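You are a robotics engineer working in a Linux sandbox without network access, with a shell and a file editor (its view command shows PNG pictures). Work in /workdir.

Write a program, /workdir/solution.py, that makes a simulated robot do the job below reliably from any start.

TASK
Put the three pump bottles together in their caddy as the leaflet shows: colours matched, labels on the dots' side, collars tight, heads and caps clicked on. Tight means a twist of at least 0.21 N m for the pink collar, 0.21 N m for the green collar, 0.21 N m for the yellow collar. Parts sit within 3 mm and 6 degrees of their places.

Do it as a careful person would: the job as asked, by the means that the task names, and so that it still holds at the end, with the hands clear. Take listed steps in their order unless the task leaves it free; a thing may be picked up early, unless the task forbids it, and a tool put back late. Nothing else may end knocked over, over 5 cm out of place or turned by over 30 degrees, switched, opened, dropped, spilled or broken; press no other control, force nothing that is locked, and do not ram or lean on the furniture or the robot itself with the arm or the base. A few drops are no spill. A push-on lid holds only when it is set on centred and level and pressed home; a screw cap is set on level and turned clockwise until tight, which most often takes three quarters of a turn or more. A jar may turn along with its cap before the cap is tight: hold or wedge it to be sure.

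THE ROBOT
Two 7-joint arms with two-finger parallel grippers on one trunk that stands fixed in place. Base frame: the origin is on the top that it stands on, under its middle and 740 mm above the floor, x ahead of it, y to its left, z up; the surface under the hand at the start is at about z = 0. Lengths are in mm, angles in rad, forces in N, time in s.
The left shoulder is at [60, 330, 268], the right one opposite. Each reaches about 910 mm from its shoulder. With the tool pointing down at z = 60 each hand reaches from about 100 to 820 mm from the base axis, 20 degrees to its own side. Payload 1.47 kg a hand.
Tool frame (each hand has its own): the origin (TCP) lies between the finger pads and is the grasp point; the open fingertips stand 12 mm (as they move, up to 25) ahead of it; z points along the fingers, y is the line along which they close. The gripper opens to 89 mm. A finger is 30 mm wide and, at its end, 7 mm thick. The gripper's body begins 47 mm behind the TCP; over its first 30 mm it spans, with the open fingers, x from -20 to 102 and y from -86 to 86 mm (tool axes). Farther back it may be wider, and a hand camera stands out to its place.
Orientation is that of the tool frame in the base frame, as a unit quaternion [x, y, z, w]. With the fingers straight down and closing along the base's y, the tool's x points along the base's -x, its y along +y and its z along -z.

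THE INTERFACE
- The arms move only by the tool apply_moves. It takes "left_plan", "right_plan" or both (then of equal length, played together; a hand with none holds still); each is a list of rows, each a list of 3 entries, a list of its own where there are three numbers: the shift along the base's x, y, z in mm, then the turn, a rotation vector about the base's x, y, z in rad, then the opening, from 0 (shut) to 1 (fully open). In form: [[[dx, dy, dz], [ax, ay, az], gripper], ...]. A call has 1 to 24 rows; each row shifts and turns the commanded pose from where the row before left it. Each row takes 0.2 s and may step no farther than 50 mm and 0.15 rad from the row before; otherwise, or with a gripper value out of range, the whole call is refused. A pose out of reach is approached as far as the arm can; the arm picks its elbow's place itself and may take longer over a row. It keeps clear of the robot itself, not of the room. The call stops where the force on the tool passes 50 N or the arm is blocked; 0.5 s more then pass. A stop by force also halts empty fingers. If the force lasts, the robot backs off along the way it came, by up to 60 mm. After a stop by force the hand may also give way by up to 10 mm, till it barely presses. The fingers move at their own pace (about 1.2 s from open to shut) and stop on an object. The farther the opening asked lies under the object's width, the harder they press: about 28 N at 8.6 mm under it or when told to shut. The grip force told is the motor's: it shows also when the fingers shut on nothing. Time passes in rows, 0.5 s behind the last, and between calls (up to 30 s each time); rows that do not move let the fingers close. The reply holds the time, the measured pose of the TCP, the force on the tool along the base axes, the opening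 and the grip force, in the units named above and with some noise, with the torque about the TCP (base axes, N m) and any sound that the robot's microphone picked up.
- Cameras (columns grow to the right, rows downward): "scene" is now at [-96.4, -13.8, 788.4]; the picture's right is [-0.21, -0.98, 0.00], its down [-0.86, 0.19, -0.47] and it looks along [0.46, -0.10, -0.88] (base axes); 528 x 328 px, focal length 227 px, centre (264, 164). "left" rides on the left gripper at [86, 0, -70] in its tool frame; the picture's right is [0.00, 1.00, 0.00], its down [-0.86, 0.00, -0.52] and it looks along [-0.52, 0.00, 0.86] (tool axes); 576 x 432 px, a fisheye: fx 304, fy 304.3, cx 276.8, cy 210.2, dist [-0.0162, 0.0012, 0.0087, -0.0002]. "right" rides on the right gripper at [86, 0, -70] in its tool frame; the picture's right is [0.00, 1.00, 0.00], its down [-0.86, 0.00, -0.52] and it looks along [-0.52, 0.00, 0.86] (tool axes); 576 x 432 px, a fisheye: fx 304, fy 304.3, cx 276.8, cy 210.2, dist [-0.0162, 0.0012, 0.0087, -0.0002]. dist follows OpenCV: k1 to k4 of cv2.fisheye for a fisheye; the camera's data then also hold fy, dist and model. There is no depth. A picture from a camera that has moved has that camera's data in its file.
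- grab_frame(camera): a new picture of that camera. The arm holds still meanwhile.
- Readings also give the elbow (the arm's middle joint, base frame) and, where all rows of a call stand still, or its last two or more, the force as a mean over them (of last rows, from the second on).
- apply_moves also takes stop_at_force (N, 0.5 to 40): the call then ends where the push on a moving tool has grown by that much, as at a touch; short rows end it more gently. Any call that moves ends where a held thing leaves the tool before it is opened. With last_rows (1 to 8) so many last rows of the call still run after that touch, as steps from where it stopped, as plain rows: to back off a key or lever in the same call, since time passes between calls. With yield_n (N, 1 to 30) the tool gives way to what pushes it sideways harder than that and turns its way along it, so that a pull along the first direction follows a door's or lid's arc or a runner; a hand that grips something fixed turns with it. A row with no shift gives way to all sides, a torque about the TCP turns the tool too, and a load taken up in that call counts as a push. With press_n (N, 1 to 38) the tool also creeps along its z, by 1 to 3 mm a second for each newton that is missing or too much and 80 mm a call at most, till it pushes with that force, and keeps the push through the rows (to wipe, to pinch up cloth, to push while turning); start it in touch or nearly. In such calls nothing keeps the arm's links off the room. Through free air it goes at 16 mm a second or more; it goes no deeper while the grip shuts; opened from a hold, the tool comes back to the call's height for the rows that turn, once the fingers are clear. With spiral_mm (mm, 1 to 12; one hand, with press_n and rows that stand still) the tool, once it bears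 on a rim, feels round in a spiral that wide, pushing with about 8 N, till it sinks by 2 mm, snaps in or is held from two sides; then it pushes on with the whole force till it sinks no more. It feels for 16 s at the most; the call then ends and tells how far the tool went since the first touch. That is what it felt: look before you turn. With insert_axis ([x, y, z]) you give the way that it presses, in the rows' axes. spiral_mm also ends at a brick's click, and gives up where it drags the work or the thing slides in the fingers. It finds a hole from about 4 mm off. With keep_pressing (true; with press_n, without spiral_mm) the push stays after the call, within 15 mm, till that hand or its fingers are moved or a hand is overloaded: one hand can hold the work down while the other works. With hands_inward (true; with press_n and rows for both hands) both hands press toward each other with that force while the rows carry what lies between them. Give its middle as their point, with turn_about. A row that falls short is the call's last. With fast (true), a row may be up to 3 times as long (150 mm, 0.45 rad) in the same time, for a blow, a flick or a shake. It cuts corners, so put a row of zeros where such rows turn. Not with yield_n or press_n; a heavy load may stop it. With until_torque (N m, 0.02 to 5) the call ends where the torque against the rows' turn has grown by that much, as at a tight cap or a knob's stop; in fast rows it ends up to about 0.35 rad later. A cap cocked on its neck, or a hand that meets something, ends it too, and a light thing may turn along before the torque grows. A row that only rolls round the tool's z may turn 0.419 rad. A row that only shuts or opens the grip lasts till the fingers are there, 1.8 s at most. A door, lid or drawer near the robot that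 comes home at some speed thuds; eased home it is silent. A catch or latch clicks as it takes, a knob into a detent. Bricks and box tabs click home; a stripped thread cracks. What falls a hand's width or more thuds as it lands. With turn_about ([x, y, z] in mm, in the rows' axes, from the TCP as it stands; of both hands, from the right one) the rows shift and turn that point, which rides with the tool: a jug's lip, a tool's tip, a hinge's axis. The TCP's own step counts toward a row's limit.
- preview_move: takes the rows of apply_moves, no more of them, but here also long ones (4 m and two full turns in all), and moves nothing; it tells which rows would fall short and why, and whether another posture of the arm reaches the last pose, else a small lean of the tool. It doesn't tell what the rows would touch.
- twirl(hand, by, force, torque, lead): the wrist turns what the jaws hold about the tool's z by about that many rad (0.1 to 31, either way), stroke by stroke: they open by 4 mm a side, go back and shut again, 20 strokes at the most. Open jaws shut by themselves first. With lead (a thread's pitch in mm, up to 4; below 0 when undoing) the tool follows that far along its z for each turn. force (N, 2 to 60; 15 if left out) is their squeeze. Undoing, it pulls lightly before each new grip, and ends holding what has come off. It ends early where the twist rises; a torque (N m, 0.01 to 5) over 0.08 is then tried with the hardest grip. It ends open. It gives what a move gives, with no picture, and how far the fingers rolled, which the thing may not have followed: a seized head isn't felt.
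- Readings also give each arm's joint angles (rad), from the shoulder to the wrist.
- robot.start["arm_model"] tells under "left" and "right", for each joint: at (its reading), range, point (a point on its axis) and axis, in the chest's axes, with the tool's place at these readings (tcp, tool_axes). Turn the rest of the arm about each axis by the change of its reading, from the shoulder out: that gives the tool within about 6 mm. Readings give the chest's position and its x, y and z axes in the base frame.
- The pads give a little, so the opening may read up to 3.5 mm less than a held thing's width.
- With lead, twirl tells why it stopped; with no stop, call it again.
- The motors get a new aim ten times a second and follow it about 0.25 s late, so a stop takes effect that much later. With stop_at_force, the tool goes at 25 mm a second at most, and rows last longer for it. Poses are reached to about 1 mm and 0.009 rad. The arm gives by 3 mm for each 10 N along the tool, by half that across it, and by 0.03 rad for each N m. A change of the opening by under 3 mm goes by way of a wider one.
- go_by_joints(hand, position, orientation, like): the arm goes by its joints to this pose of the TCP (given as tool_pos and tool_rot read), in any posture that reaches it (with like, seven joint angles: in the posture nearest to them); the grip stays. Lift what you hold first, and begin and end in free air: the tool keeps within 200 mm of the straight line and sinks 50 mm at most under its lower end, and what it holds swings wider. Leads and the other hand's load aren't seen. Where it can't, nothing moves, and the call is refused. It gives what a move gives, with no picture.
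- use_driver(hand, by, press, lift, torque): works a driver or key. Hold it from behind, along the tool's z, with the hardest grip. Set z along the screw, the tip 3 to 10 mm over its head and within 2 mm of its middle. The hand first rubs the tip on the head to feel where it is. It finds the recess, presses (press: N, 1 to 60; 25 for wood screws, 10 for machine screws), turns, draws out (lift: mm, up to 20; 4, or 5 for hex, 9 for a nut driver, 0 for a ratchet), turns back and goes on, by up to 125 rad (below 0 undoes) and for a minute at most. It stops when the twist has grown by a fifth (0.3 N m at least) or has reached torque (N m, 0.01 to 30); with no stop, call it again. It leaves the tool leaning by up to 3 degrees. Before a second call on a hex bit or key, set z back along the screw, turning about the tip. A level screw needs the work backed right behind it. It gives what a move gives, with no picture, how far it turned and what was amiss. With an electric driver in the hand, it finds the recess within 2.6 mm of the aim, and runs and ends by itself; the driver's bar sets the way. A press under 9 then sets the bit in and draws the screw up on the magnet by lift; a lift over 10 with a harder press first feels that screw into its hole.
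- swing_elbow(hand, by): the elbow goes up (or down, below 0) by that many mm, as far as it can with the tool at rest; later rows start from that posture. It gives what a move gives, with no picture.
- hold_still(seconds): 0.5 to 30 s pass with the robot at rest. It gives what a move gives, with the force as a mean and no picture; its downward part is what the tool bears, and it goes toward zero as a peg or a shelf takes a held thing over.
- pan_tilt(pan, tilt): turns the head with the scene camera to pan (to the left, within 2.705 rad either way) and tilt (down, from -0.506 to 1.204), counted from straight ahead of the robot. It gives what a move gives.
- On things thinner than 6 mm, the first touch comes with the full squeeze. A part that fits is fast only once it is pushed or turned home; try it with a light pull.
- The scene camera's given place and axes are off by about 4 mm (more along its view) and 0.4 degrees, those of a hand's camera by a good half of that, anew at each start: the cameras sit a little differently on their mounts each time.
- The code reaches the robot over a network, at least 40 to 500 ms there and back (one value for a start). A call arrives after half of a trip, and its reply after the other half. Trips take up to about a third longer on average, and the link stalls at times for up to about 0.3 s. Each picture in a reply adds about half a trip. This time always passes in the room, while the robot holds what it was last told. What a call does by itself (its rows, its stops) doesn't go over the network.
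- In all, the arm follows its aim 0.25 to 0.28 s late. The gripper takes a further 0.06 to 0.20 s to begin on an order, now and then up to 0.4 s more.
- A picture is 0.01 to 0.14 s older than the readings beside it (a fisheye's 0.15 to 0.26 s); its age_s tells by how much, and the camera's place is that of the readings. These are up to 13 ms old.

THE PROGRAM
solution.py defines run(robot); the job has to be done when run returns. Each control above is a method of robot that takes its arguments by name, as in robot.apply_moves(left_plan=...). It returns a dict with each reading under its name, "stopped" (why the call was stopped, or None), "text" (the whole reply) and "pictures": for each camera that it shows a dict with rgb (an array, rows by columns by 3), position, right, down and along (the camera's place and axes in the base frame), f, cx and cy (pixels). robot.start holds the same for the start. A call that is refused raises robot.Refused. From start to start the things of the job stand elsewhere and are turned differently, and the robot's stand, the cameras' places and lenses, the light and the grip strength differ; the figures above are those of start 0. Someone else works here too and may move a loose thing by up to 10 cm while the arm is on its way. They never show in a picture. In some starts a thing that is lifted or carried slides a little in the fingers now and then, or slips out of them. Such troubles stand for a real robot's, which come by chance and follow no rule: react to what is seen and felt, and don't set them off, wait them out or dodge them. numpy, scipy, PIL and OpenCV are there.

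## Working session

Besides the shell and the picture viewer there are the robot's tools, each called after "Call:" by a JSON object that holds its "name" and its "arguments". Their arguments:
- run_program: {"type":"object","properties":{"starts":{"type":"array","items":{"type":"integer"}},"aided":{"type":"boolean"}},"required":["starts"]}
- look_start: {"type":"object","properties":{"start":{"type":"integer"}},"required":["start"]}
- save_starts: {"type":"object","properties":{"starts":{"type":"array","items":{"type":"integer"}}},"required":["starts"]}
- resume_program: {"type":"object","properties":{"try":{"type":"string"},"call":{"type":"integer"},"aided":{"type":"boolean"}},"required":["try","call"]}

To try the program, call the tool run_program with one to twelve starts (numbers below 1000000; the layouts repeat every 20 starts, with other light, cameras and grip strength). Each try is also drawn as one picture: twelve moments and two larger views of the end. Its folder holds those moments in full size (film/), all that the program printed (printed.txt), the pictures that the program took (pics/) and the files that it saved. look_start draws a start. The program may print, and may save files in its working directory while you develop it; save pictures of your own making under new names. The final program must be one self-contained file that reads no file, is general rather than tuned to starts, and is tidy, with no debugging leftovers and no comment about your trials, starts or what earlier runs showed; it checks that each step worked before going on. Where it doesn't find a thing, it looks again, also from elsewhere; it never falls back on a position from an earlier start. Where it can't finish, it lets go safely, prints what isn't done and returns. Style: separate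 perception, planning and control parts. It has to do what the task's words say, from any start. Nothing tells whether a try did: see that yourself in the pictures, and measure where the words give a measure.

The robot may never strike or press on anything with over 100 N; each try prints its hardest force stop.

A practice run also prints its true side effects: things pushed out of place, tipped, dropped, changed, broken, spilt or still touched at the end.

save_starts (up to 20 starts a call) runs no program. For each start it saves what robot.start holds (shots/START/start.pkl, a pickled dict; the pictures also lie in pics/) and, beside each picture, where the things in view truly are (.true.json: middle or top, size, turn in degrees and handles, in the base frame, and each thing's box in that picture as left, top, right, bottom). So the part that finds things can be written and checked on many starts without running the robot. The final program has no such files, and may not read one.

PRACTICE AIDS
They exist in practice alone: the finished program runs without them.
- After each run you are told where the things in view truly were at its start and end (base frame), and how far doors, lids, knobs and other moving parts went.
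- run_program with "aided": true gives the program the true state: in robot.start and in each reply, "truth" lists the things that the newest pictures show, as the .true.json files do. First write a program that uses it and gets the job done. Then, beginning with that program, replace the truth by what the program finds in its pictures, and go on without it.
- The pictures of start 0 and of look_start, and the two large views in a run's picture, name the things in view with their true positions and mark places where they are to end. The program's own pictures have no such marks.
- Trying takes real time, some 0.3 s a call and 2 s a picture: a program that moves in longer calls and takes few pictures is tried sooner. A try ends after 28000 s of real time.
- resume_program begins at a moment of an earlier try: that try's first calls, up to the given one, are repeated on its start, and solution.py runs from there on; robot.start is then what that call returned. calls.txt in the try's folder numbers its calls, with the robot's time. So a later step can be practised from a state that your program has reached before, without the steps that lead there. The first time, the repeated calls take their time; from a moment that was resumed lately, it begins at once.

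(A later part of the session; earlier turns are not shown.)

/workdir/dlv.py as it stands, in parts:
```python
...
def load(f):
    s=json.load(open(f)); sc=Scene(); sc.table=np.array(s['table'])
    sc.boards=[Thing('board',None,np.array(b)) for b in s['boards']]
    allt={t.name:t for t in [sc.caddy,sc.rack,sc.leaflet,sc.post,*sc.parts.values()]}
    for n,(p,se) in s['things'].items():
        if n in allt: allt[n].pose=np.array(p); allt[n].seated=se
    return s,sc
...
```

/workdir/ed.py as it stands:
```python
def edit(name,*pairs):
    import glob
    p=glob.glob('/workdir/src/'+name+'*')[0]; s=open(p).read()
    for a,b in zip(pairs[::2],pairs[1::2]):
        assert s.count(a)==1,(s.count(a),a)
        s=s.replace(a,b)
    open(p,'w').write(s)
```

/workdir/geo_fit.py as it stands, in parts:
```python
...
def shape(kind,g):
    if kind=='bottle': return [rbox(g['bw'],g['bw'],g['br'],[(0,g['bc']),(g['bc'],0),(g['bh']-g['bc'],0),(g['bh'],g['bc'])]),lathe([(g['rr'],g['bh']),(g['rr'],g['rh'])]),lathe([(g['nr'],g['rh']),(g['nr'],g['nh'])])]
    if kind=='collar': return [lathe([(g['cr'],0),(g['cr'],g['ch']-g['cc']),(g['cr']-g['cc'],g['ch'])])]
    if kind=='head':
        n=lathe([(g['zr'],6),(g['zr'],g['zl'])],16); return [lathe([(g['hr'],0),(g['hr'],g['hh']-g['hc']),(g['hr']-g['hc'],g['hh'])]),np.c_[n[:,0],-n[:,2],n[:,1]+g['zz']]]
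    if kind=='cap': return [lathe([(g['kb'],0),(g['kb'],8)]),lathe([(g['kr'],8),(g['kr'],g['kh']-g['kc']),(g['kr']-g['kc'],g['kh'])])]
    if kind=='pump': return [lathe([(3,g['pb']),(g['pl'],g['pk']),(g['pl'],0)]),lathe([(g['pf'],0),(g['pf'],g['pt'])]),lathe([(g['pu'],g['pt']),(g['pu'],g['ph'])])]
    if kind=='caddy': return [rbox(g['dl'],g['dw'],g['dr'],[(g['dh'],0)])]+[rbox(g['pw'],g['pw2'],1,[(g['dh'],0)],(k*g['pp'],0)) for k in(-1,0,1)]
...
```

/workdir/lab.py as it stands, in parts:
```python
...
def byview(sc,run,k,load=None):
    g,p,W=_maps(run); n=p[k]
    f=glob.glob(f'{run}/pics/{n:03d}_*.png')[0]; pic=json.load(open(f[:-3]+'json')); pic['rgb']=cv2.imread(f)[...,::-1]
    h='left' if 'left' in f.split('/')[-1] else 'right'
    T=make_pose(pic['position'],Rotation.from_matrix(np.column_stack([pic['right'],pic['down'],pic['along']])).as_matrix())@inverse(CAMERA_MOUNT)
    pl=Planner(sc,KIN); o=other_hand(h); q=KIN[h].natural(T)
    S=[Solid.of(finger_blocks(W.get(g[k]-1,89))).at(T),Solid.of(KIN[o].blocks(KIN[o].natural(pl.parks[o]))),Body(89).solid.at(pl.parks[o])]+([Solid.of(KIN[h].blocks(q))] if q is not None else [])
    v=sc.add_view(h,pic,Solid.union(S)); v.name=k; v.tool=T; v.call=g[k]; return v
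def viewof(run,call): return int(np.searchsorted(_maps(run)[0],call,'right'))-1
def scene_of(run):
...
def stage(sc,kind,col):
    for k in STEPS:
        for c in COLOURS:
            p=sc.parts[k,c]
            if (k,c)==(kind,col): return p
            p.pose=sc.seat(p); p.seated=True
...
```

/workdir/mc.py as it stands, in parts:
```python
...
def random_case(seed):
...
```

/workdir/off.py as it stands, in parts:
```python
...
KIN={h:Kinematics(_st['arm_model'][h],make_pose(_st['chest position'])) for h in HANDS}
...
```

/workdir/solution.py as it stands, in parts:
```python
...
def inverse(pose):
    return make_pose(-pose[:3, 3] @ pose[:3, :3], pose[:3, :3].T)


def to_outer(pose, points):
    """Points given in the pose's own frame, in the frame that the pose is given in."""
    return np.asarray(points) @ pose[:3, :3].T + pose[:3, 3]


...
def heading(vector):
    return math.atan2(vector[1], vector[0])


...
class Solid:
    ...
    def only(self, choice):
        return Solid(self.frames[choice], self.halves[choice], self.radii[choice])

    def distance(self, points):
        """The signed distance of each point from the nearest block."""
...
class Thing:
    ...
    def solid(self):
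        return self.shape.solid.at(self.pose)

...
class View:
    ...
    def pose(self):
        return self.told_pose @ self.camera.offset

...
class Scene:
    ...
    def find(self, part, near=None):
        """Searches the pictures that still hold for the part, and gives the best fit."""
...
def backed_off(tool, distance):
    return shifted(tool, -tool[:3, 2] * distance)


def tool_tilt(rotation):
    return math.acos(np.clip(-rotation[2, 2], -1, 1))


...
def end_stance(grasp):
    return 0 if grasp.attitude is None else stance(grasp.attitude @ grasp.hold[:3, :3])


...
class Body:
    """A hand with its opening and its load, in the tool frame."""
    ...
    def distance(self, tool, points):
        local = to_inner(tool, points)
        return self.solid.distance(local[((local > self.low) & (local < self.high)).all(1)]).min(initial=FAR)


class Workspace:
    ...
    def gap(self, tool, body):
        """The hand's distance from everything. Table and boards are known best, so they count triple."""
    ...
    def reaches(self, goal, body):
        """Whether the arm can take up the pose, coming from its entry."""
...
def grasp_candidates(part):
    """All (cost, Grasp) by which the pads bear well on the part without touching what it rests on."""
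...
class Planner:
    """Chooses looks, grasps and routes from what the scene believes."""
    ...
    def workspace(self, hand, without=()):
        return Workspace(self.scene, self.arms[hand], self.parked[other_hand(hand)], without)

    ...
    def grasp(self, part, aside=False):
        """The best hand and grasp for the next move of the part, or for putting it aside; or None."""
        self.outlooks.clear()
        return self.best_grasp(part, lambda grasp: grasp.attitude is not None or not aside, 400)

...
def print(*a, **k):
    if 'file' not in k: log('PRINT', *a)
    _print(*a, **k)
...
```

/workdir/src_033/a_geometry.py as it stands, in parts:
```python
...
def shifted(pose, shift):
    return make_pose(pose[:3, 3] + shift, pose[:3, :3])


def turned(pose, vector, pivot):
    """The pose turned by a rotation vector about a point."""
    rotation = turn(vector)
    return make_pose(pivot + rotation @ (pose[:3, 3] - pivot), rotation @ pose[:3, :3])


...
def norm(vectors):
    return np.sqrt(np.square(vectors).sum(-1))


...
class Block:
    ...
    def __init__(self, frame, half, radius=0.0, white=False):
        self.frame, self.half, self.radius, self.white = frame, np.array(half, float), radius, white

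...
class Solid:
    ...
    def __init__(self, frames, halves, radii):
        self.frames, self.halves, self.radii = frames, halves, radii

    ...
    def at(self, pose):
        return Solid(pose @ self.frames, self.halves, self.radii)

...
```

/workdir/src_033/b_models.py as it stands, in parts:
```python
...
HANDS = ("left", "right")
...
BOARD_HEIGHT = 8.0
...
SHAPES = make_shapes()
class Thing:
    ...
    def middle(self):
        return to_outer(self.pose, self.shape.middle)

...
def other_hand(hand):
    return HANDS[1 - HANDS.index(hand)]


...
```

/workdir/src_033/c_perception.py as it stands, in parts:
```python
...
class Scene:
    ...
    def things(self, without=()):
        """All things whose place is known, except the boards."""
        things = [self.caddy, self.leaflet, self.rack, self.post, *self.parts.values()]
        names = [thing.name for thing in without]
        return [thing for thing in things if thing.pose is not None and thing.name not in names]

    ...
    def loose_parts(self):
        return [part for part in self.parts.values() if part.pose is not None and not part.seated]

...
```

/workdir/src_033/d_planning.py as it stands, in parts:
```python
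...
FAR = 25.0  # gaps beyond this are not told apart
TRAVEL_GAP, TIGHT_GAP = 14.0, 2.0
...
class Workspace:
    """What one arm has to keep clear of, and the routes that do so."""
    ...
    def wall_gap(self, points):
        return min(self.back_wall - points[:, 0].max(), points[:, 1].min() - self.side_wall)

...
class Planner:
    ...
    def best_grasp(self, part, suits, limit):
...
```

View /workdir/runs/033_start230/film.png

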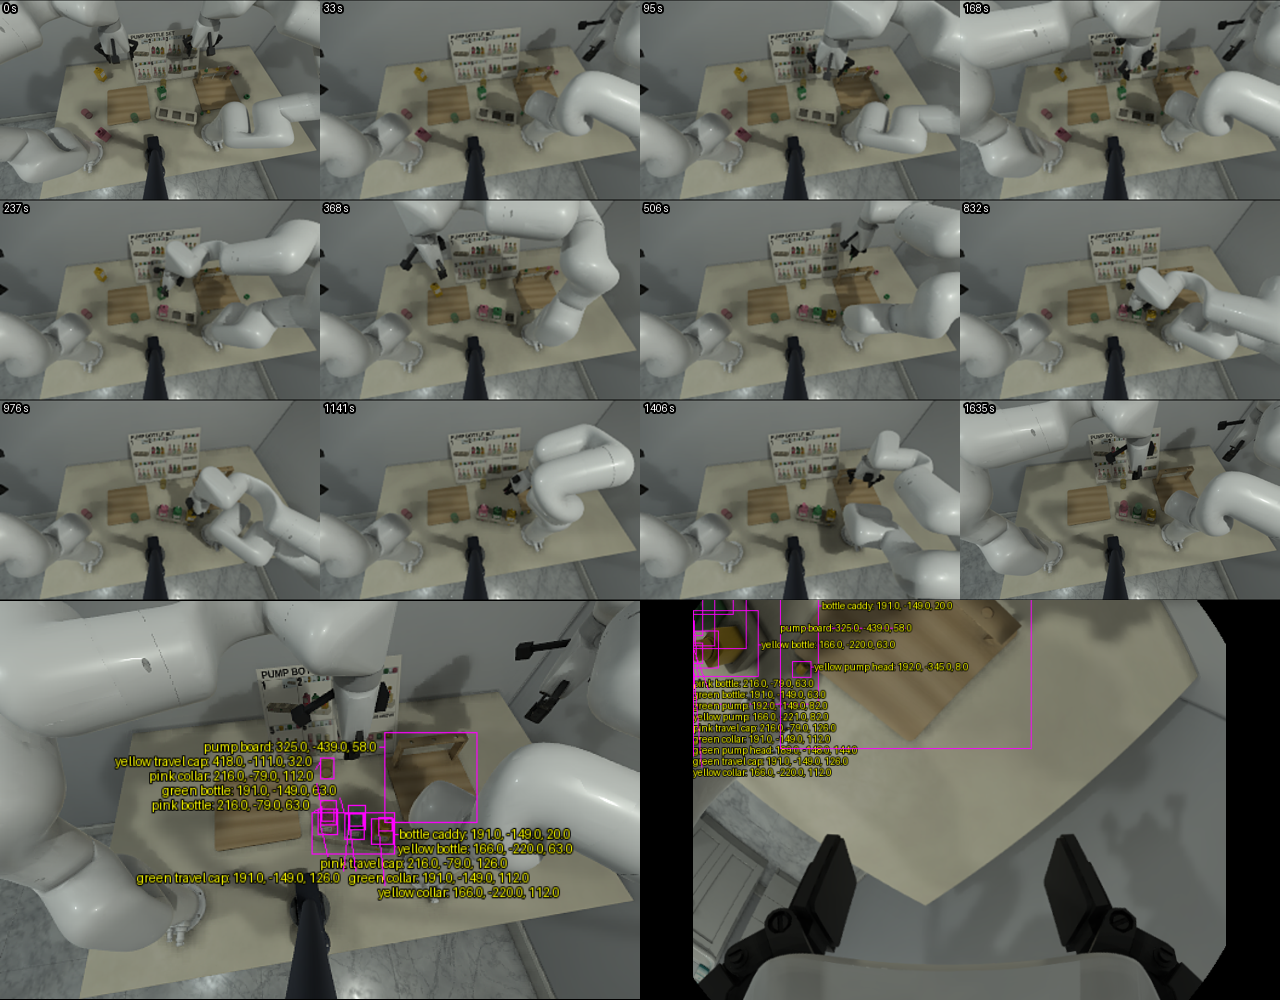

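```bash
cd /workdir; cat top.py | head -30; grep -h "grasp yellow head\|grasp green head" runs/0[12]*_start1[1357]0/log.txt | cut -c1-100; cat > y1.py <<'E'
from lab import *
import time, collections
run='runs/033_start230'
sc=scene_of(run)
part=stage(sc,'head','yellow')
print(part.pose, part.middle, [b.pose[:3,3] for b in sc.boards], [heading(b.pose[:3,0]) for b in sc.boards])
for k in range(viewof(run,677),viewof(run,700)): byview(sc,run,k)
print(sc.find(part,part.middle)[:3], part.pose, part.middle)
pickle.dump(sc,open('/tmp/y230.pkl','wb'))
pl=Planner(sc,KIN); t=time.time(); print(pl.grasp(part), time.time()-t)
hand='right'; space=pl.workspace(hand,[part])
cloud=part.shape.cloud[::2]; bulk=cloud[part.shape.solid.only([0]).distance(cloud)<0.1]
rows=[]
for cost,g in grasp_candidates(part):
    tool=part.pose@inverse(g.hold)
    if Body(g.width).distance(inverse(g.hold),bulk)<-1.2: continue
    reach=abs(to_outer(g.hold,cloud)[:,1]).max()
    body=Body(2*(reach+3.5))
    gaps=[space.gap(backed_off(tool,b),body) for b in (0,25,55)]
    probes=to_outer(tool,body.probes)
    parts=(space.robot.distance(probes).min(),3*space.boards.distance(probes).min(),3*body.distance(tool,space.board_rims),body.distance(tool,space.cloud),3*probes[:,2].min())
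    rows.append((min(gaps),cost,np.degrees(tool_tilt(tool)),np.degrees(heading(tool[:3,1])),g.width,end_stance(g),space.reaches(tool,body),*parts))
rows.sort(key=lambda r:-r[0])
np.set_printoptions(precision=1,suppress=True,linewidth=200)
print(len(rows)); print(np.array(rows[:25],float)); print(np.array([r for r in rows if r[6]][:25],float))
E
cp solution.py /tmp/dev_sol.py; python3 y1.py
```

```text
from off import *
COL={'pink':(160,90,255),'green':(60,200,60),'yellow':(0,220,240),None:(130,130,130),'wood':(120,160,200)}
def top(sc,centre=(360,-100),span=1300,px=800,tools=()):
    im=np.full((px,px,3),40,np.uint8); k=px/span
    f=lambda P:np.column_stack([px/2-(P[:,1]-centre[1])*k,px/2-(P[:,0]-centre[0])*k]).round().astype(np.int32)
    for th in sc.boards+sorted(sc.things(),key=lambda t:t.middle[2]):
        for b in th.shape.blocks:
            h=cv2.convexHull(f(to_outer(th.pose,b.vertices())))
            cv2.fillConvexPoly(im,h,COL[th.colour] if th.kind!='cap' else tuple(int(c*.5+120) for c in COL[th.colour])); cv2.polylines(im,[h],True,(0,0,0))
        if th.kind in('caddy','bottle'): p=f(to_outer(th.pose,np.array([[0,-38 if th.kind=='caddy' else -23,50]])))[0]; cv2.circle(im,tuple(map(int,p)),3,(255,255,255),-1)
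    for a in KIN.values(): cv2.circle(im,tuple(map(int,f(a.base[None])[0])),int(64*k),(200,200,200),1)
    for T,op in tools:
        for b in finger_blocks(op)+HAND_BODY+HAND_CAMERA: cv2.polylines(im,[cv2.convexHull(f(to_outer(T,b.vertices())))],True,(255,255,0))
    return im
def load(s):
    sc=pickle.load(open(f'/tmp/sc{s}.pkl','rb'))
    for p in sc.parts.values(): p.shape=SHAPES[p.kind]
    return sc
1451s #749 grasp green head right tilt30>30 open33 (10s cpu)
1498s #773 grasp green head right tilt0>seat open31 
1563s #819 grasp yellow head right tilt23>23 open44 
1588s #835 grasp yellow head right tilt38>38 open44 
1605s #845 grasp yellow head right tilt22>22 open43 
1628s #861 grasp yellow head right tilt37>38 open44 
1645s #871 grasp yellow head right tilt23>23 open44 
1664s #884 grasp yellow head right tilt37>38 open44 
1685s #897 grasp yellow head right tilt23>23 open44 
1704s #907 grasp yellow head right tilt37>38 open42 
1723s #917 grasp yellow head right tilt22>23 open42 
1762s #943 grasp yellow head right tilt7>60 open43 
1816s #974 grasp yellow head right tilt0>seat open31 
137s #89 grasp green head right tilt30>30 open31 (12s cpu)
137s #89 grasp yellow head right tilt22>22 open31 (10s cpu)
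137s #89 grasp green head right tilt30>30 open31 (11s cpu)
137s #89 grasp yellow head right tilt22>22 open31 (10s cpu)
1360s #641 grasp green head right tilt23>23 open31 (8s cpu)
1401s #665 grasp green head right tilt0>seat open31 
1466s #709 grasp yellow head right tilt22>22 open38 (7s cpu)
1505s #733 grasp yellow head right tilt0>0 open29 (8s cpu)
1545s #758 grasp yellow head right tilt8>60 open38 (5s cpu)
1608s #790 grasp yellow head right tilt0>seat open31 
151s #88 grasp green head right tilt22>23 open31 (8s cpu)
151s #88 grasp yellow head right tilt23>23 open24 (12s cpu)
151s #88 grasp green head right tilt22>23 open31 (7s cpu)
151s #88 grasp yellow head right tilt23>23 open24 (11s cpu)
1279s #570 grasp green head right tilt23>23 open31 (8s cpu)
1327s #594 grasp green head right tilt0>seat open31 (4s cpu)
1406s #643 grasp yellow head right tilt22>22 open31 (4s cpu)
1447s #667 grasp yellow head left tilt7>60 open38 
1502s #696 grasp yellow head right tilt0>seat open31 
[[  -0.13   -0.03   -0.99  198.12]
 [  -0.96   -0.24    0.13 -348.65]
 [  -0.24    0.97   -0.      8.61]
 [   0.      0.      0.      1.  ]] [ 190.84 -347.66    8.6 ] [array([ 324.48, -438.86,    0.53]), array([320.68, 124.94,   0.83])] [-0.00755419612803441, 0.014127065713429886]
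(np.float64(0.8266131881912664), np.float64(0.7090542727933851), np.float64(0.09728133456997723)) [[  -0.04   -0.2    -0.98  198.58]
 [  -0.21   -0.96    0.2  -349.17]
 [  -0.98    0.21   -0.      8.36]
 [   0.      0.      0.      1.  ]] [ 191.38 -347.68    8.36]
None 2.15773606300354
290
[[   2.4   26.8   15.  -101.7   17.     1.     0.    18.9    5.8    2.4   25.     9.2]
 [   2.4   26.9   15.  -101.7   17.     1.     0.    19.3    4.7    2.4   25.    13.5]
 [   1.9   26.9   16.7 -101.7   17.     1.     0.     4.6   11.2   11.9   25.     1.9]
 [   1.4   26.9   22.5 -101.7   17.     1.     1.    27.1    4.6    1.4   25.     7. ]
 [   1.4   27.2   22.5 -101.7   17.     1.     1.    27.2    6.3    1.4   25.    11.2]
 [   1.4   28.    22.5 -101.7   17.     1.     1.    27.3    4.6    1.4   25.    15.3]
 [   0.1   27.2   30.  -101.7   17.     1.     1.    27.1    1.4    0.1   25.     5.2]
 [   0.1   27.6   30.  -101.7   17.     1.     1.    27.5    5.3    0.1   25.     9.1]
 [   0.1   28.3   30.  -101.7   17.     1.     1.    28.     6.     0.1   25.    13. ]
 [  -0.7   27.6   21.1 -101.7   17.     1.     0.    19.3   10.3   10.3   25.    -0.7]
 [  -1.1   26.4   15.  -101.7   17.     1.     0.    -1.1    1.3    2.3   25.     0.1]
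 [  -1.1   26.6   15.  -101.7   17.     1.     0.    -1.1    1.6    2.3   25.     4.5]
 [  -1.5   26.6    0.  -101.7   17.     1.     0.    -0.6   -1.5   -1.5   25.    23.2]
 [  -1.6   29.4   37.5   78.3   17.     1.     0.    15.3    5.1   -1.6   25.    14.4]
 [  -1.6   27.9   37.5   78.3   17.     1.     0.    13.5    1.7   -1.6   25.     7.3]
 [  -1.6   27.9   37.5 -101.7   17.     1.     1.    28.4    1.7   -1.6   25.     7.3]
 [  -1.6   28.6   37.5   78.3   17.     1.     0.    14.4    5.1   -1.6   25.    10.8]
 [  -1.6   29.4   37.5 -101.7   17.     1.     1.    30.1    5.1   -1.6   25.    14.4]
 [  -1.6   28.6   37.5 -101.7   17.     1.     1.    29.2    5.1   -1.6   25.    10.8]
 [  -1.9   28.4   45.    78.3   17.     1.     0.    30.    -1.9   -1.2   25.     5.7]
 [  -2.6   27.1   16.7 -101.7   17.     1.     0.     7.1   -2.6   -1.7   15.6    1.6]
 [  -2.6   28.3   30.    78.3   17.     1.     0.    -2.6    6.     0.1   25.    13. ]
 [  -3.    29.4   52.5   78.3   17.     1.     0.    33.3   -2.7   -3.     2.5    7.3]
 [  -3.    29.    45.    78.3   17.     1.     0.    31.1    1.1   -3.    25.     8.9]
 [  -3.    29.7   45.    78.3   17.     1.     0.    32.1    4.3   -3.    25.    12.1]]
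[[   1.4   26.9   22.5 -101.7   17.     1.     1.    27.1    4.6    1.4   25.     7. ]
 [   1.4   27.2   22.5 -101.7   17.     1.     1.    27.2    6.3    1.4   25.    11.2]
 [   1.4   28.    22.5 -101.7   17.     1.     1.    27.3    4.6    1.4   25.    15.3]
 [   0.1   27.2   30.  -101.7   17.     1.     1.    27.1    1.4    0.1   25.     5.2]
 [   0.1   27.6   30.  -101.7   17.     1.     1.    27.5    5.3    0.1   25.     9.1]
 [   0.1   28.3   30.  -101.7   17.     1.     1.    28.     6.     0.1   25.    13. ]
 [  -1.6   27.9   37.5 -101.7   17.     1.     1.    28.4    1.7   -1.6   25.     7.3]
 [  -1.6   29.4   37.5 -101.7   17.     1.     1.    30.1    5.1   -1.6   25.    14.4]
 [  -1.6   28.6   37.5 -101.7   17.     1.     1.    29.2    5.1   -1.6   25.    10.8]
 [  -9.4   27.6   22.5 -101.7   17.     1.     1.    35.3   -5.6   -9.4   25.     6.2]
 [  -9.4   28.8   30.  -101.7   17.     1.     1.    36.    -4.3   -9.4   25.     4.9]
 [  -9.7   29.7   45.  -101.7   17.     1.     1.    32.1    4.3   -3.    25.    -9.7]
 [ -12.9   29.    45.  -101.7   17.     1.     1.    31.1    1.1   -3.    25.   -12.9]
 [ -14.3   28.8   45.   168.3   14.7    1.     1.   -14.3  -10.1   -8.5   25.    -9.8]
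 [ -14.3   28.8   45.   -11.7   14.7    1.     1.   -14.3  -10.1   -8.5   25.    11.3]
 [ -14.8   27.8   45.   168.3   14.7    1.     1.   -14.8   -6.9   -8.5   25.   -13. ]
 [ -14.8   27.8   45.   -11.7   14.7    1.     1.   -14.8   -6.9   -8.5   25.     8.1]
 [ -15.3   27.2   45.   -11.7   14.7    1.     1.   -15.3   -3.8   -5.6   25.     4.9]
 [ -16.    28.4   45.  -101.7   17.     1.     1.    30.    -1.9   -1.2   25.   -16. ]
 [ -16.1   27.2   45.   168.3   14.7    1.     1.   -15.3   -3.8   -5.6   25.   -16.1]
 [ -16.9   27.8   45.   168.3   14.7    1.     1.    -8.8   -7.1   -2.7  -16.9    8.1]
 [ -16.9   27.8   45.   -11.7   14.7    1.     1.    -8.8   -7.1   -2.7  -16.9  -13. ]
 [ -16.9   28.8   45.   168.3   14.7    1.     1.    -8.1  -10.3   -2.7  -16.9   11.3]
 [ -16.9   28.8   45.   -11.7   14.7    1.     1.    -8.1  -10.3   -2.7  -16.9   -9.8]
 [ -59.7   30.2   52.5 -101.7   17.     1.     1.    34.4   -5.6   -4.3    2.5  -59.7]]
```

```bash
cd /workdir; cat mc.py; cat off.py | head -30; ls /tmp/*.pkl | tr '\n' ' '; sed -n '/^def release_attitudes/,/^def grasp_candidates/p' src/d_planning.py | tail -12; grep -n "TIGHT_GAP\|workspace(\|Workspace(" src/*.py
```

```text
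# Monte-Carlo: a part lies or stands at a random place, at the stage at which it is needed
from t7 import *
def random_case(seed):
    rng=np.random.default_rng(seed); s=rng.choice([100,101,102,103,104,105,106,107,110,111,112,113,117,119]); k=rng.choice(STEPS); c=rng.choice(COLOURS)
    sc,pl,p=upto(s,k,c); mode=rng.choice(['up','lie','lie','down'] if k in('collar','head','cap') else ['lie'] if k=='pump' else ['up','lie'])
    others=Solid.union([t.solid for t in sc.things([p])]+[Solid.of(K.blocks(K.zero)).only([0,-1]) for K in KIN.values()]); boards=Solid.union(b.solid for b in sc.boards)
    while True:
        xy=np.array([rng.uniform(50,sc.table[1,0]-120),rng.uniform(sc.table[0,1]+150,sc.table[1,1]-150),0])
        if rng.random()<.5: xy=sc.caddy.pose[:3,3]+[*rng.normal(0,110,2),0]
        R=turn(Z*rng.uniform(0,TAU))@turn(X*{'up':0,'lie':math.pi/2,'down':math.pi}[mode])@turn(Z*(rng.uniform(-1.8,1.8)+math.pi if k=='head' and mode=='lie' else rng.integers(4)*TAU/4))
        if k=='pump': R=turn(Z*rng.uniform(0,TAU))@turn(X*(math.pi/2-0.09))
        V=p.shape.vertices@R.T; T=make_pose(xy-R@p.shape.middle*[1,1,0]-Z*V[:,2].min(),R); C=to_outer(T,p.shape.cloud)
        d=boards.distance(C*[1,1,0]+Z*4)
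        if d.min()<0:
            if d.max()>0: continue
            T=shifted(T,Z*8); C=C+Z*8
        gap=others.distance(C).min()
        if gap>0.5 and 40<xy[0]<sc.table[1,0]-100: break
    p.pose=T; return s,sc,pl,p,mode,gap
if __name__=='__main__':
  for seed in (range(int(sys.argv[1]),int(sys.argv[2])) if sys.argv[1].isdigit() else [int(x) for x in open(sys.argv[1]).read().split()][int(sys.argv[2])::2]):
    s,sc,pl,p,mode,gap=random_case(seed); out=[]; t=time.time(); m=p.middle
    near=min(sc.things([p]),key=lambda t:t.solid.distance(p.cloud).min()).name
    ok=simulate(sc,pl,p,out)
    print(seed,s,'OK' if ok else 'FAIL',p.kind,mode,m.round(),'gap %.0f'%gap,near,'r%.0f'%min(norm((m-K.base)[:2]) for K in KIN.values()),'%.0fs'%(time.time()-t),len(out),'' if ok else out,flush=True)
import pickle,time,sys,os
os.environ['OPENBLAS_NUM_THREADS']='1'
exec(''.join(open('/workdir/src/'+f).read() for f in sorted(os.listdir('/workdir/src')) if f[0] in 'abcd' and f.endswith('.py')))
cv2.setNumThreads(1)
from sh import mosaic
np.set_printoptions(precision=2,suppress=True,linewidth=200)
STARTS=(100,101,103,104,105,106,110,111,112,113,117,119)
_st=pickle.load(open('/workdir/shots/3/start.pkl','rb'))
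KIN={h:Kinematics(_st['arm_model'][h],make_pose(_st['chest position'])) for h in HANDS}
TN={'bottle':'bottle','pump':'pump','collar':'collar','head':'pump head','cap':'travel cap'}
def rsolid(r,hand,p):
    S=[]
    for h in HANDS:
        T=make_pose(r[h+'_tool_pos'],Rotation.from_quat(r[h+'_tool_rot']).as_matrix())
        S+=[Solid.of(finger_blocks(r[h+'_grip_width'])+(HAND_BODY+HAND_CAMERA if h!=hand else [])).at(T),Solid.of(KIN[h].blocks(np.array(r[h+'_joint angles'])))]
    return Solid.union(S)
def addv(sc,shots,f):
    for n,h,p,_,r in shots:
        if f(n): v=sc.add_view(h,p,rsolid(r,h,p)); v.name=n
def tcentre(th):
    c={'bottle':[0,0,53],'pump':[0,0,-33.5],'collar':[0,0,9],'head':[0,-3,7.5],'cap':[0,0,32],'caddy':[0,0,20]}[th.kind]; return to_outer(th.pose,c)
def err(th,T):
    t=T.get((th.colour+' '+TN[th.kind]) if th.colour else 'bottle caddy')
    if th.pose is None: return 'LOST',True
    e=tcentre(th)-t['centre']; tl=np.degrees(tilt_of(th.pose))-t['tilt']; y=np.degrees(wrap(heading(th.pose[:3,0])-np.radians(t['yaw']))) if th.kind in('bottle','head','caddy') and t['tilt']<5 else 0
    return f'{e} tilt {t["tilt"]}{tl:+.0f} yaw{y:+.0f}',(norm(e)>2.2 or abs(tl)>5 or abs(y)>(12 if th.kind=='head' else 3))
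def draw(th,v,sc,px=300,reach=3,pad=14):
    P=outline(th,v)[0]; uv=v.project(P)[0]; c=(uv.max(0)+uv.min(0))/2; k=px/(np.ptp(uv,axis=0).max()+pad); A=np.array([[k,0,px/2-k*c[0]],[0,k,px/2-k*c[1]]])
    im=cv2.warpAffine(np.clip(v.image[...,::-1]*1.4,0,255).astype(np.uint8),A,(px,px),flags=cv2.INTER_CUBIC)
    f=lambda uv,col:[cv2.circle(im,(int(round(p[0])),int(round(p[1]))),1,col,-1) for p in uv@A[:,:2].T+A[:,2]]
/tmp/bottleset.pkl /tmp/capset.pkl /tmp/collarset.pkl /tmp/headset.pkl /tmp/pumpset.pkl /tmp/pv.pkl /tmp/pv2.pkl /tmp/pv3.pkl /tmp/sc100.pkl /tmp/sc101.pkl /tmp/sc102.pkl /tmp/sc103.pkl /tmp/sc104.pkl /tmp/sc105.pkl /tmp/sc106.pkl /tmp/sc107.pkl /tmp/sc110.pkl /tmp/sc111.pkl /tmp/sc112.pkl /tmp/sc113.pkl /tmp/sc117.pkl /tmp/sc119.pkl /tmp/u110.pkl /tmp/u_019_start108.pkl /tmp/u_019_start109.pkl /tmp/u_019_start110.pkl /tmp/u_019_start111.pkl /tmp/u_019_start113.pkl /tmp/u_019_start114.pkl /tmp/u_019_start116.pkl /tmp/u_019_start118.pkl /tmp/u_020_start120.pkl /tmp/u_020_start121.pkl /tmp/u_020_start122.pkl /tmp/u_020_start123.pkl /tmp/u_020_start124.pkl /tmp/u_020_start125.pkl /tmp/u_020_start126.pkl /tmp/u_020_start127.pkl /tmp/u_020_start132.pkl /tmp/u_020_start135.pkl /tmp/u_020_start137.pkl /tmp/u_020_start139.pkl /tmp/u_021_start130.pkl /tmp/u_021_start142.pkl /tmp/u_025_start166.pkl /tmp/u_033_start230.pkl /tmp/y230.pkl     if stance(part.pose):
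        leans += [(8 + 3 * lean, lean) for lean in SETTLING_LEANS.get(part.kind, ())]
    if stance(part.pose) == 2:
        leans += [(10 + 2 * lean, lean) for lean in (math.pi / 2, *TIPPING_LEANS.get(part.kind, ()))]
    for cost, lean in leans:
        attitude = frame @ turn(Y * -math.copysign(lean, pitch))
        if tool_tilt(attitude) < 1.1:
            ends.append((cost + 2 * tool_tilt(attitude) ** 2, attitude))
    return ends


def grasp_candidates(part):
src/d_planning.py:11:TRAVEL_GAP, TIGHT_GAP = 14.0, 2.0
src/d_planning.py:233:            for leg, gap in zip(legs, (min(end_gap - 1, TIGHT_GAP), TRAVEL_GAP, min(end_gap - 1, 8))):
src/d_planning.py:355:    def workspace(self, hand, without=()):
src/d_planning.py:356:        return Workspace(self.scene, self.arms[hand], self.parked[other_hand(hand)], without)
src/d_planning.py:371:        space, body = self.workspace(hand), Body(FULL_OPENING)
src/d_planning.py:442:            if gap < TIGHT_GAP or not space.reaches(end, open_hand):
src/d_planning.py:445:            cramped = sum(space.gap(turned(end, Z * roll, end[:3, 3]), open_hand) < TIGHT_GAP for roll in strokes)
src/d_planning.py:459:        space = self.workspace(load.hand)
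src/d_planning.py:463:            if step == 0 or space.trace(joints, [start], load.body, TIGHT_GAP) is not None:
src/d_planning.py:490:        spaces = {hand: self.workspace(hand, [part]) for hand in HANDS if ranges[hand] < REACH}
src/d_planning.py:505:                if gap > TIGHT_GAP:
src/d_planning.py:507:                if gap > TIGHT_GAP:
src/d_planning.py:539:        space, body = self.workspace(load.hand), load.body
src/e_control.py:172:        rig, space, tool = self.rig, self.planner.workspace(hand), self.rig.tool(hand)
src/e_control.py:193:        rig, space, body = self.rig, self.planner.workspace(hand), Body(opening)
src/e_control.py:307:        self.carry(delivery.route.poses, self.planner.workspace(hand).floor)
src/e_control.py:331:        load, rig, space = self.load, self.rig, self.planner.workspace(self.load.hand)
```

```bash
cd /workdir; awk -F'#' '{split($2,a," "); if (a[1]+0>=300 && a[1]+0<=450) print}' runs/033_start231/log.txt | cut -c1-150 | grep -v holdq; awk '$1>=345 && $1<=358' runs/033_start231/calls.log | cut -c1-330
```

```text
536s #302 update yellow bottle q0.70 lead0.00 since0 err[-1.1  0.2  0.2] tilt 0+0 yaw+0 (3s cpu)
536s #302 grasp yellow bottle left tilt22>23 open60 
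554s #310 pick w45.9 err[-1.  -0.1 -0.3] tilt 0+0 yaw+0 
565s #314 fit_hold v73 d[0.  0.4 0.1] [ 0.3 -0.5 -0. ] err[-1.2 -0.5 -0.4] tilt 1-0 yaw-0 
586s #327 update yellow bottle q0.71 lead0.00 since74 err[-1.2 -0.7  0.1] tilt 0+0 yaw-90 
599s #335 update yellow bottle q0.68 lead0.00 since74 err[-0.8 -1.1  0.1] tilt 0+0 yaw-1 
612s #343 update yellow bottle q0.67 lead0.90 since74 err[-0.5 -1.   0.1] tilt 0+0 yaw-1 
612s #343 grasp yellow bottle left tilt0>seat open60 
626s #352 fit_hold v81 d[-0.4  0.7 -0.1] [-0.1  0.5 -0. ] err[ 0.3 -0.3  0.3] tilt 0+1 yaw-1 
626s #352 pick w46.0 err[ 0.3 -0.3  0.3] tilt 0+1 yaw-1 
631s #353 SETBACK the arm fell short
631s #353 PRINT Setback with the yellow bottle: the arm fell short.
645s #357 fit_hold v82 d[-0.   0.1 -0. ] [ 0.   0.2 -0.2] err[ 0.3 -0.5  0.1] tilt 1-1 yaw+0 
650s #360   feel 3.0 touch h-1.6 off [ 0.3 -0.2] 
659s #368 update yellow bottle q0.86 lead0.91 since83 err[-0.9 -0.4  0.2] tilt 0+0 yaw+0 
659s #368 grasp yellow bottle right tilt0>seat open60 
688s #382 fit_hold v86 d[-0.5  0.  -0.2] [-0.2 -0.2 -0.2] err[-0.9 -1.   0.4] tilt 0+0 yaw+1 
688s #382 pick w46.1 err[-0.9 -1.   0.4] tilt 0+0 yaw+1 
688s #382 SETBACK there is no clear way to carry it
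688s #382 PRINT Setback with the yellow bottle: there is no clear way to carry it.
691s #385 fit_hold v87 d[-0.  -0.  -0.1] [-0.   0.  -0.1] err[-0.9 -1.1  0.5] tilt 0+0 yaw+1 
696s #388   feel 3.0 touch h-1.0 off [-0.8  0.8] 
716s #401 update yellow bottle q0.84 lead0.00 since88 err[-1.2 -0.2  0.1] tilt 0+0 yaw+0 
730s #409 update yellow bottle q0.72 lead0.91 since88 err[-0.6 -0.   0.2] tilt 0+0 yaw+0 
730s #409 grasp yellow bottle right tilt0>seat open60 
761s #424 fit_hold v93 d[-0.6 -0.3 -0. ] [ 0.3  0.3 -0.2] err[ 0.7 -0.4 -0. ] tilt 0+0 yaw+0 
761s #424 pick w45.9 err[ 0.7 -0.4 -0. ] tilt 0+0 yaw+0 
770s #428 fit_hold v94 d[1.1 0.4 0.4] [-0.4  0.6  0.3] err[-0.6 -0.2  4.2] tilt 1-0 yaw-0 
770s #428   follow caddy 3 True q [0.7, 0.0, 0.0] d[ 0.1 -0.6] err[-0.6 -1.1 -0.1] tilt 0+0 yaw-0
770s #428   follow caddy 1 True q [0.7] d[-0. -0.] err[-0.6 -1.2 -0.1] tilt 0+0 yaw-0
776s #432   feel 6.0 touch h31.5 off [-0.1 -0.1] 
779s #435   feel 6.0 touch h33.1 off [0.7 0.8] 
784s #438   feel 6.0 touch h4.2 off [0.3 0.1] 
797s #447   follow caddy 3 True q [0.61, 0.37, 0.41] d[0.4 0.4] err[-0.2 -0.8 -0.1] tilt 0+0 yaw-0
797s #447   follow caddy 1 True q [0.63] d[-0.1  0.3] err[-0.3 -0.5 -0.1] tilt 0+0 yaw-0
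797s #447 seat_offset yellow bottle [ 1.1  1.1 -0.2] err[-0.4  0.2 -0.1] tilt 0+0 yaw-0 
797s #447 label_score 0.94 
797s #447 install yellow bottle seated=True err[-0.4  0.2 -0.1] tilt 0+0 yaw-0
345 616.0 apply l 1x[0. 0. 0.]  [243.7, 157.1, 154.7] y-1.07 t0.00 F [0.8, -0.1, -0.5] M [-0.01, 0.01, 0.0] w 60.2   
347 620.1 apply l 14x[ -0.1   0.4 -68.3] {'stop_at_force': 7.0} [244.3, 157.4, 86.6] y-1.06 t0.00 F [-0.6, 0.2, 0.6] M [0.02, -0.02, -0.01] w 60.2   
348 621.3 apply l 2x[-0.7  0.1 -2.7]  [243.3, 157.8, 84.0] y-1.06 t0.01 F [0.8, -0.3, 1.0] M [-0.02, 0.01, 0.0] w 60.2   
349 623.4 apply l 1x[0. 0. 0.]  [243.3, 157.8, 84.1] y-1.06 t0.01 F [0.1, 0.1, 0.7] M [0.0, -0.02, -0.01] w 46.0   
350 625.1 apply l 1x[ 0.  0. 35.]  [242.8, 157.5, 117.9] y-1.06 t0.01 F [0.6, 0.8, -0.8] M [-0.01, 0.04, 0.0] w 46.0   held [-0.4  0.  22.9] 0
351 626.1 apply l 1x[0. 0. 0.]  [243.2, 157.5, 118.2] y-1.06 t0.01 F [0.4, 0.2, -1.4] M [-0.01, 0.01, -0.02] w 46.0   held [-0.2 -0.3 23.2] 0
353 631.4 apply l 20x[ -76.5 -319.8   95.8]  [166.2, -161.7, 248.7] y-1.85 t0.01 F [-0.9, -0.6, -0.1] M [0.0, 0.04, 0.0] w 46.0 {'left hand out of reach, approached as far as the arm can': 'row 20 (row 20: the arm would meet the other arm; short by 36.0 mm and 0.0 rad)'}  held [-0.1 -0.1 22.7] 0
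354 633.0 apply l 3x[ 22.8  95.9 -38.9]  [189.7, -65.7, 211.8] y-1.62 t0.02 F [0.2, 0.0, 0.2] M [-0.01, 0.01, 0.0] w 46.0   held [ 0.1  0.3 23.8] 1
355 643.8 apply l 7x[ 52.6 223.7 -92.7] {'stop_at_force': 10.0} [241.8, 157.6, 118.0] y-1.07 t0.01 F [-0.4, -0.2, 0.3] M [0.04, -0.02, 0.03] w 46.0   held [ 0.6  0.5 23. ] 1
356 644.8 apply l 1x[0. 0. 0.]  [241.9, 157.4, 118.1] y-1.07 t0.01 F [0.3, -0.1, -0.6] M [-0.01, 0.02, -0.02] w 46.0   held [-0.1 -0.  23.1] 1
358 646.2 apply l 1x[0.2 0.7 0. ]  [242.1, 158.7, 118.0] y-1.07 t0.02 F [0.1, -0.3, -0.6] M [0.0, -0.01, 0.0] w 46.0   held [-0.2 -0.3 23. ] 1
```

```bash
cd /workdir; cat t7.py | head -50; grep -c FAIL mc0.txt; wc -l mc0.txt; ls /tmp/mc* 2>/dev/null
```

```text
from t6 import *
def upto(s,kind,col):
    sc=clean(load(s)); pl=Planner(sc,KIN)
    for k in STEPS:
        for c in COLOURS:
            p=sc.parts[k,c]
            if (k,c)==(kind,col): return sc,pl,p
            p.pose=sc.seat(p); p.seated=True
def why(sc,pl,p,n=12):
    rows=[]
    for cost,g in grasp_candidates(p):
        T=p.pose@inverse(g.hold)
        for h in HANDS:
            if norm((p.middle-KIN[h].base)[:2])>REACH: continue
            sp=SP.setdefault((id(sc),h),None) or pl.workspace(h,[p]); SP[id(sc),h]=sp
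            reach=abs(to_outer(g.hold,p.shape.cloud)[:,1]).max(); b=Body(2*reach+7)
            rows.append((sp.gap(T,b),h,T,g,b,sp))
    rows.sort(key=lambda r:-r[0]); bulk=p.shape.cloud[p.shape.solid.only([0]).distance(p.shape.cloud)<.1]
    for gap,h,T,g,b,sp in rows[:n]:
        P=to_outer(T,b.probes); print(h,'gap %.1f robot %.1f tilt %.0f'%(gap,sp.robot.distance(P).min(),np.degrees(tool_tilt(T))),'self %.1f'%Body(g.width).distance(inverse(g.hold),bulk),'reach',sp.reaches(T,b),'back',[round(sp.gap(backed_off(T,k),b),1) for k in (25,55)],'closing',g.hold[1,:3])
    return rows
SP={}
if __name__=='__main__':
    sc,pl,p=upto(105,'head','yellow'); print(p.pose); rows=why(sc,pl,p)
    cv2.imwrite('v/a.png',top(sc,(150,-200),420,700,[(rows[0][2],30)]))
85
400 mc0.txt
```

```bash
cd /workdir; sed -n '/^def simulate/,/^if __name/p' t6.py; python3 - <<'E'
from ed import edit
edit('d_', '''    def __init__(self, scene, arm, other_arm, without=()):
        self.arm = arm
''', '''    def __init__(self, scene, arm, other_arm, without=(), leeway=0.0):
        self.arm, self.leeway = arm, leeway
''',
'''        gap = min(body.distance(tool, cloud), 3 * probes[:, 2].min(), self.wall_gap(probes),
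                  near.distance(probes).min())
        if probes[:, 2].min() < BOARD_HEIGHT + FAR / 3:
            gap = min(gap, 3 * self.boards.distance(probes).min(), 3 * body.distance(tool, self.board_rims))
        return gap
''', '''        gap = min(body.distance(tool, cloud) + self.leeway, 3 * probes[:, 2].min(), self.wall_gap(probes),
                  near.distance(probes).min())
        if probes[:, 2].min() < BOARD_HEIGHT + FAR / 3:
            board_gap = min(self.boards.distance(probes).min(), body.distance(tool, self.board_rims))
            gap = min(gap, 3 * (board_gap + self.leeway))
        return gap
''',
'''    def workspace(self, hand, without=()):
        return Workspace(self.scene, self.arms[hand], self.parked[other_hand(hand)], without)
''', '''    def workspace(self, hand, without=(), leeway=0.0):
        return Workspace(self.scene, self.arms[hand], self.parked[other_hand(hand)], without, leeway)
''',
'''    def gets_hemmed_in(self, part):''', '''    def tight_grasp(self, part):
        """As a last resort, a hand and grasp to put the part aside with which the fingers may brush past things."""
        return self.best_grasp(part, lambda grasp: grasp.attitude is not None, 100, LEEWAY)

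    def gets_hemmed_in(self, part):''',
'''    def best_grasp(self, part, suits, limit):''', '''    def best_grasp(self, part, suits, limit, leeway=0.0):''',
'''self.workspace(hand, [part]) for hand in HANDS if ranges''', '''self.workspace(hand, [part], leeway) for hand in HANDS if ranges''',
'''TRAVEL_GAP, TIGHT_GAP = 14.0, 2.0
''', '''TRAVEL_GAP, TIGHT_GAP = 14.0, 2.0
LEEWAY = 1.8  # by how much the gaps may be cut where the fingers go down by feel and nothing else works
''')
E
cat > y2.py <<'E'
from mc import *
for seed in range(int(sys.argv[1]),400,2):
    s,sc,pl,p,mode,gap=random_case(seed); t=time.time()
    if pl.grasp(p) is not None: continue
    near=min(sc.things([p]),key=lambda t:t.solid.distance(p.cloud).min())
    movable=any(o is not p and o.kind!='pump' and o.solid.distance(p.cloud).min()<70 for o in sc.loose_parts())
    print(seed,s,'TIGHT' if pl.tight_grasp(p) else 'none',p.kind,mode,p.middle.round(),'gap %.0f'%gap,near.name,'movable'*movable,'r%.0f'%min(norm((p.middle-K.base)[:2]) for K in KIN.values()),'%.0fs'%(time.time()-t),flush=True)
E
cat > y3.py <<'E'
from lab import *
sc=pickle.load(open('/tmp/y230.pkl','rb'))
for t in [sc.caddy,sc.rack,sc.leaflet,sc.post,*sc.boards,*sc.parts.values()]: t.shape=SHAPES[t.kind]
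p=sc.parts['head','yellow']; pl=Planner(sc,KIN); base=p.pose; rng=np.random.default_rng(0)
for k in range(10):
    p.pose=shifted(turned(base,Z*rng.normal(0,0.08),p.at(base).middle),[*rng.normal(0,1.0,2),0])
    t=time.time(); a=pl.grasp(p); b=pl.tight_grasp(p)
    print(p.middle,round(np.degrees(heading(p.pose[:3,2]))),a is not None,b and (b[0],round(b[1].opening),round(np.degrees(tool_tilt(b[1].attitude)))),round(time.time()-t))
E
python3 y3.py; (timeout 480 python3 y2.py 0 > /tmp/y2_0.txt &  timeout 480 python3 y2.py 1 > /tmp/y2_1.txt; wait); sort -n /tmp/y2_?.txt
```

```text
def simulate(sc,pl,p,out,seat=True):
    for step in range(5):
        t=time.time(); L=next((l for h in pl.hands_for(p.middle) for l in pl.looks(h,p.middle,(105,25),lambda a:0)),None); t1=time.time(); r=pl.grasp(p); dt=time.time()-t1
        if r is None: out.append(f'{p.name}: NONE {dt:.0f}s at {p.middle.round()} tilt {np.degrees(tilt_of(p.pose)):.0f}'); return False
        h,g=r; tool=p.pose@inverse(g.hold); sp=pl.workspace(h,[p]); gap=sp.gap(tool,Body(g.opening))
        if L is None or g.attitude is not None or gap<5 or dt>3 or tool_tilt(tool)>.05 or t1-t>2: out.append(f'{p.name} {h[0]} r{norm((p.middle-KIN[h].base)[:2]):.0f} tilt{np.degrees(tool_tilt(tool)):.0f}>{"seat" if g.attitude is None else round(np.degrees(tool_tilt(g.attitude)))} gap{gap:.1f} op{g.opening:.0f} {dt:.1f}s look {L and int(L[0][2,3])} {t1-t:.1f}s')
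        if g.attitude is None: return True
        q=sp.route_from_entry(backed_off(tool,standoff(p,g)),Body(g.opening)).joints; lifted=shifted(tool,Z*lift_height(p)); q=sp.trace(q,sweep(backed_off(tool,standoff(p,g)),tool)+sweep(tool,lifted),Body(g.opening),1)
        p.pose=pl.delivery(sp,q,lifted,p,g).goal
        if 1.7<tilt_of(p.pose)<2.3:
            u=p.pose[:3,2]; T=turned(p.pose,np.cross(Z,unit(u*[1,1,0]))*(math.pi/2-tilt_of(p.pose)),p.middle); p.pose=T
        if stance(p.pose)==1:
            z=to_outer(p.pose,p.shape.blocks[0].corners if p.kind=='head' else p.shape.vertices)[:,2].min(); p.pose=shifted(p.pose,Z*((8 if min(b.solid.distance(p.middle[None]*[1,1,0]+Z*4)[0] for b in sc.boards)<0 else 0)-z))
        if tilt_of(p.pose)<.7: p.pose=make_pose([*p.middle[:2],0 if p.cloud[:,2].min()<4 else 8],turn(Z*heading(p.pose[:3,0])))
    return False
def clean(sc):
    for p in sc.parts.values():
        if p.pose is not None and .001<tilt_of(p.pose)<.3: m=p.middle; p.pose=make_pose([m[0],m[1],min((0,8,116),key=lambda z:abs(z-p.pose[2,3]))],turn(Z*heading(p.pose[:3,0])))
    return sc
if __name__=='__main__':
[ 191.25 -347.04    8.36] 169 True ('right', 38, 22) 7
[ 190.85 -347.32    8.36] 169 True ('right', 38, 22) 7
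[ 192.33 -348.39    8.36] 174 True ('right', 38, 22) 6
[ 190.76 -347.64    8.36] 163 False ('right', 31, 22) 8
[ 191.16 -348.93    8.36] 158 False None 4
[ 190.84 -348.      8.36] 165 False ('right', 38, 22) 7
[ 192.43 -347.81    8.36] 170 False ('right', 38, 22) 7
[ 190.72 -347.33    8.36] 175 True ('right', 38, 22) 6
[ 191.48 -348.43    8.36] 172 True ('right', 38, 22) 6
[ 190.93 -347.46    8.36] 164 False ('right', 38, 22) 8
2 113 none pump lie [40. 39. 11.] gap 5 post  r292 3s
12 110 none pump lie [  59. -218.   11.] gap 30 caddy  r112 2s
20 117 none pump lie [ 252. -180.   11.] gap 9 caddy movable r243 3s
27 100 none head lie [ 164. -328.    8.] gap 29 green head  r104 2s
32 117 none bottle lie [ 55. -93.  23.] gap 20 post movable r237 7s
37 102 none head lie [380. 109.   8.] gap 11 caddy  r389 12s
54 104 none pump lie [271. 356.  20.] gap 7 pink cap movable r213 2s
75 111 none pump lie [ 149. -340.   11.] gap 15 caddy  r89 2s
84 111 none head down [ 105. -203.    7.] gap 15 caddy  r134 102s
102 106 none bottle lie [ 378. -243.   31.] gap 37 yellow pump  r330 5s
107 101 none head lie [461. -66.   8.] gap 19 caddy  r480 18s
132 113 none bottle lie [ 266. -105.   23.] gap 1 caddy movable r305 3s
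140 110 none head lie [ 419. -456.   16.] gap 66 rack  r381 3s
```

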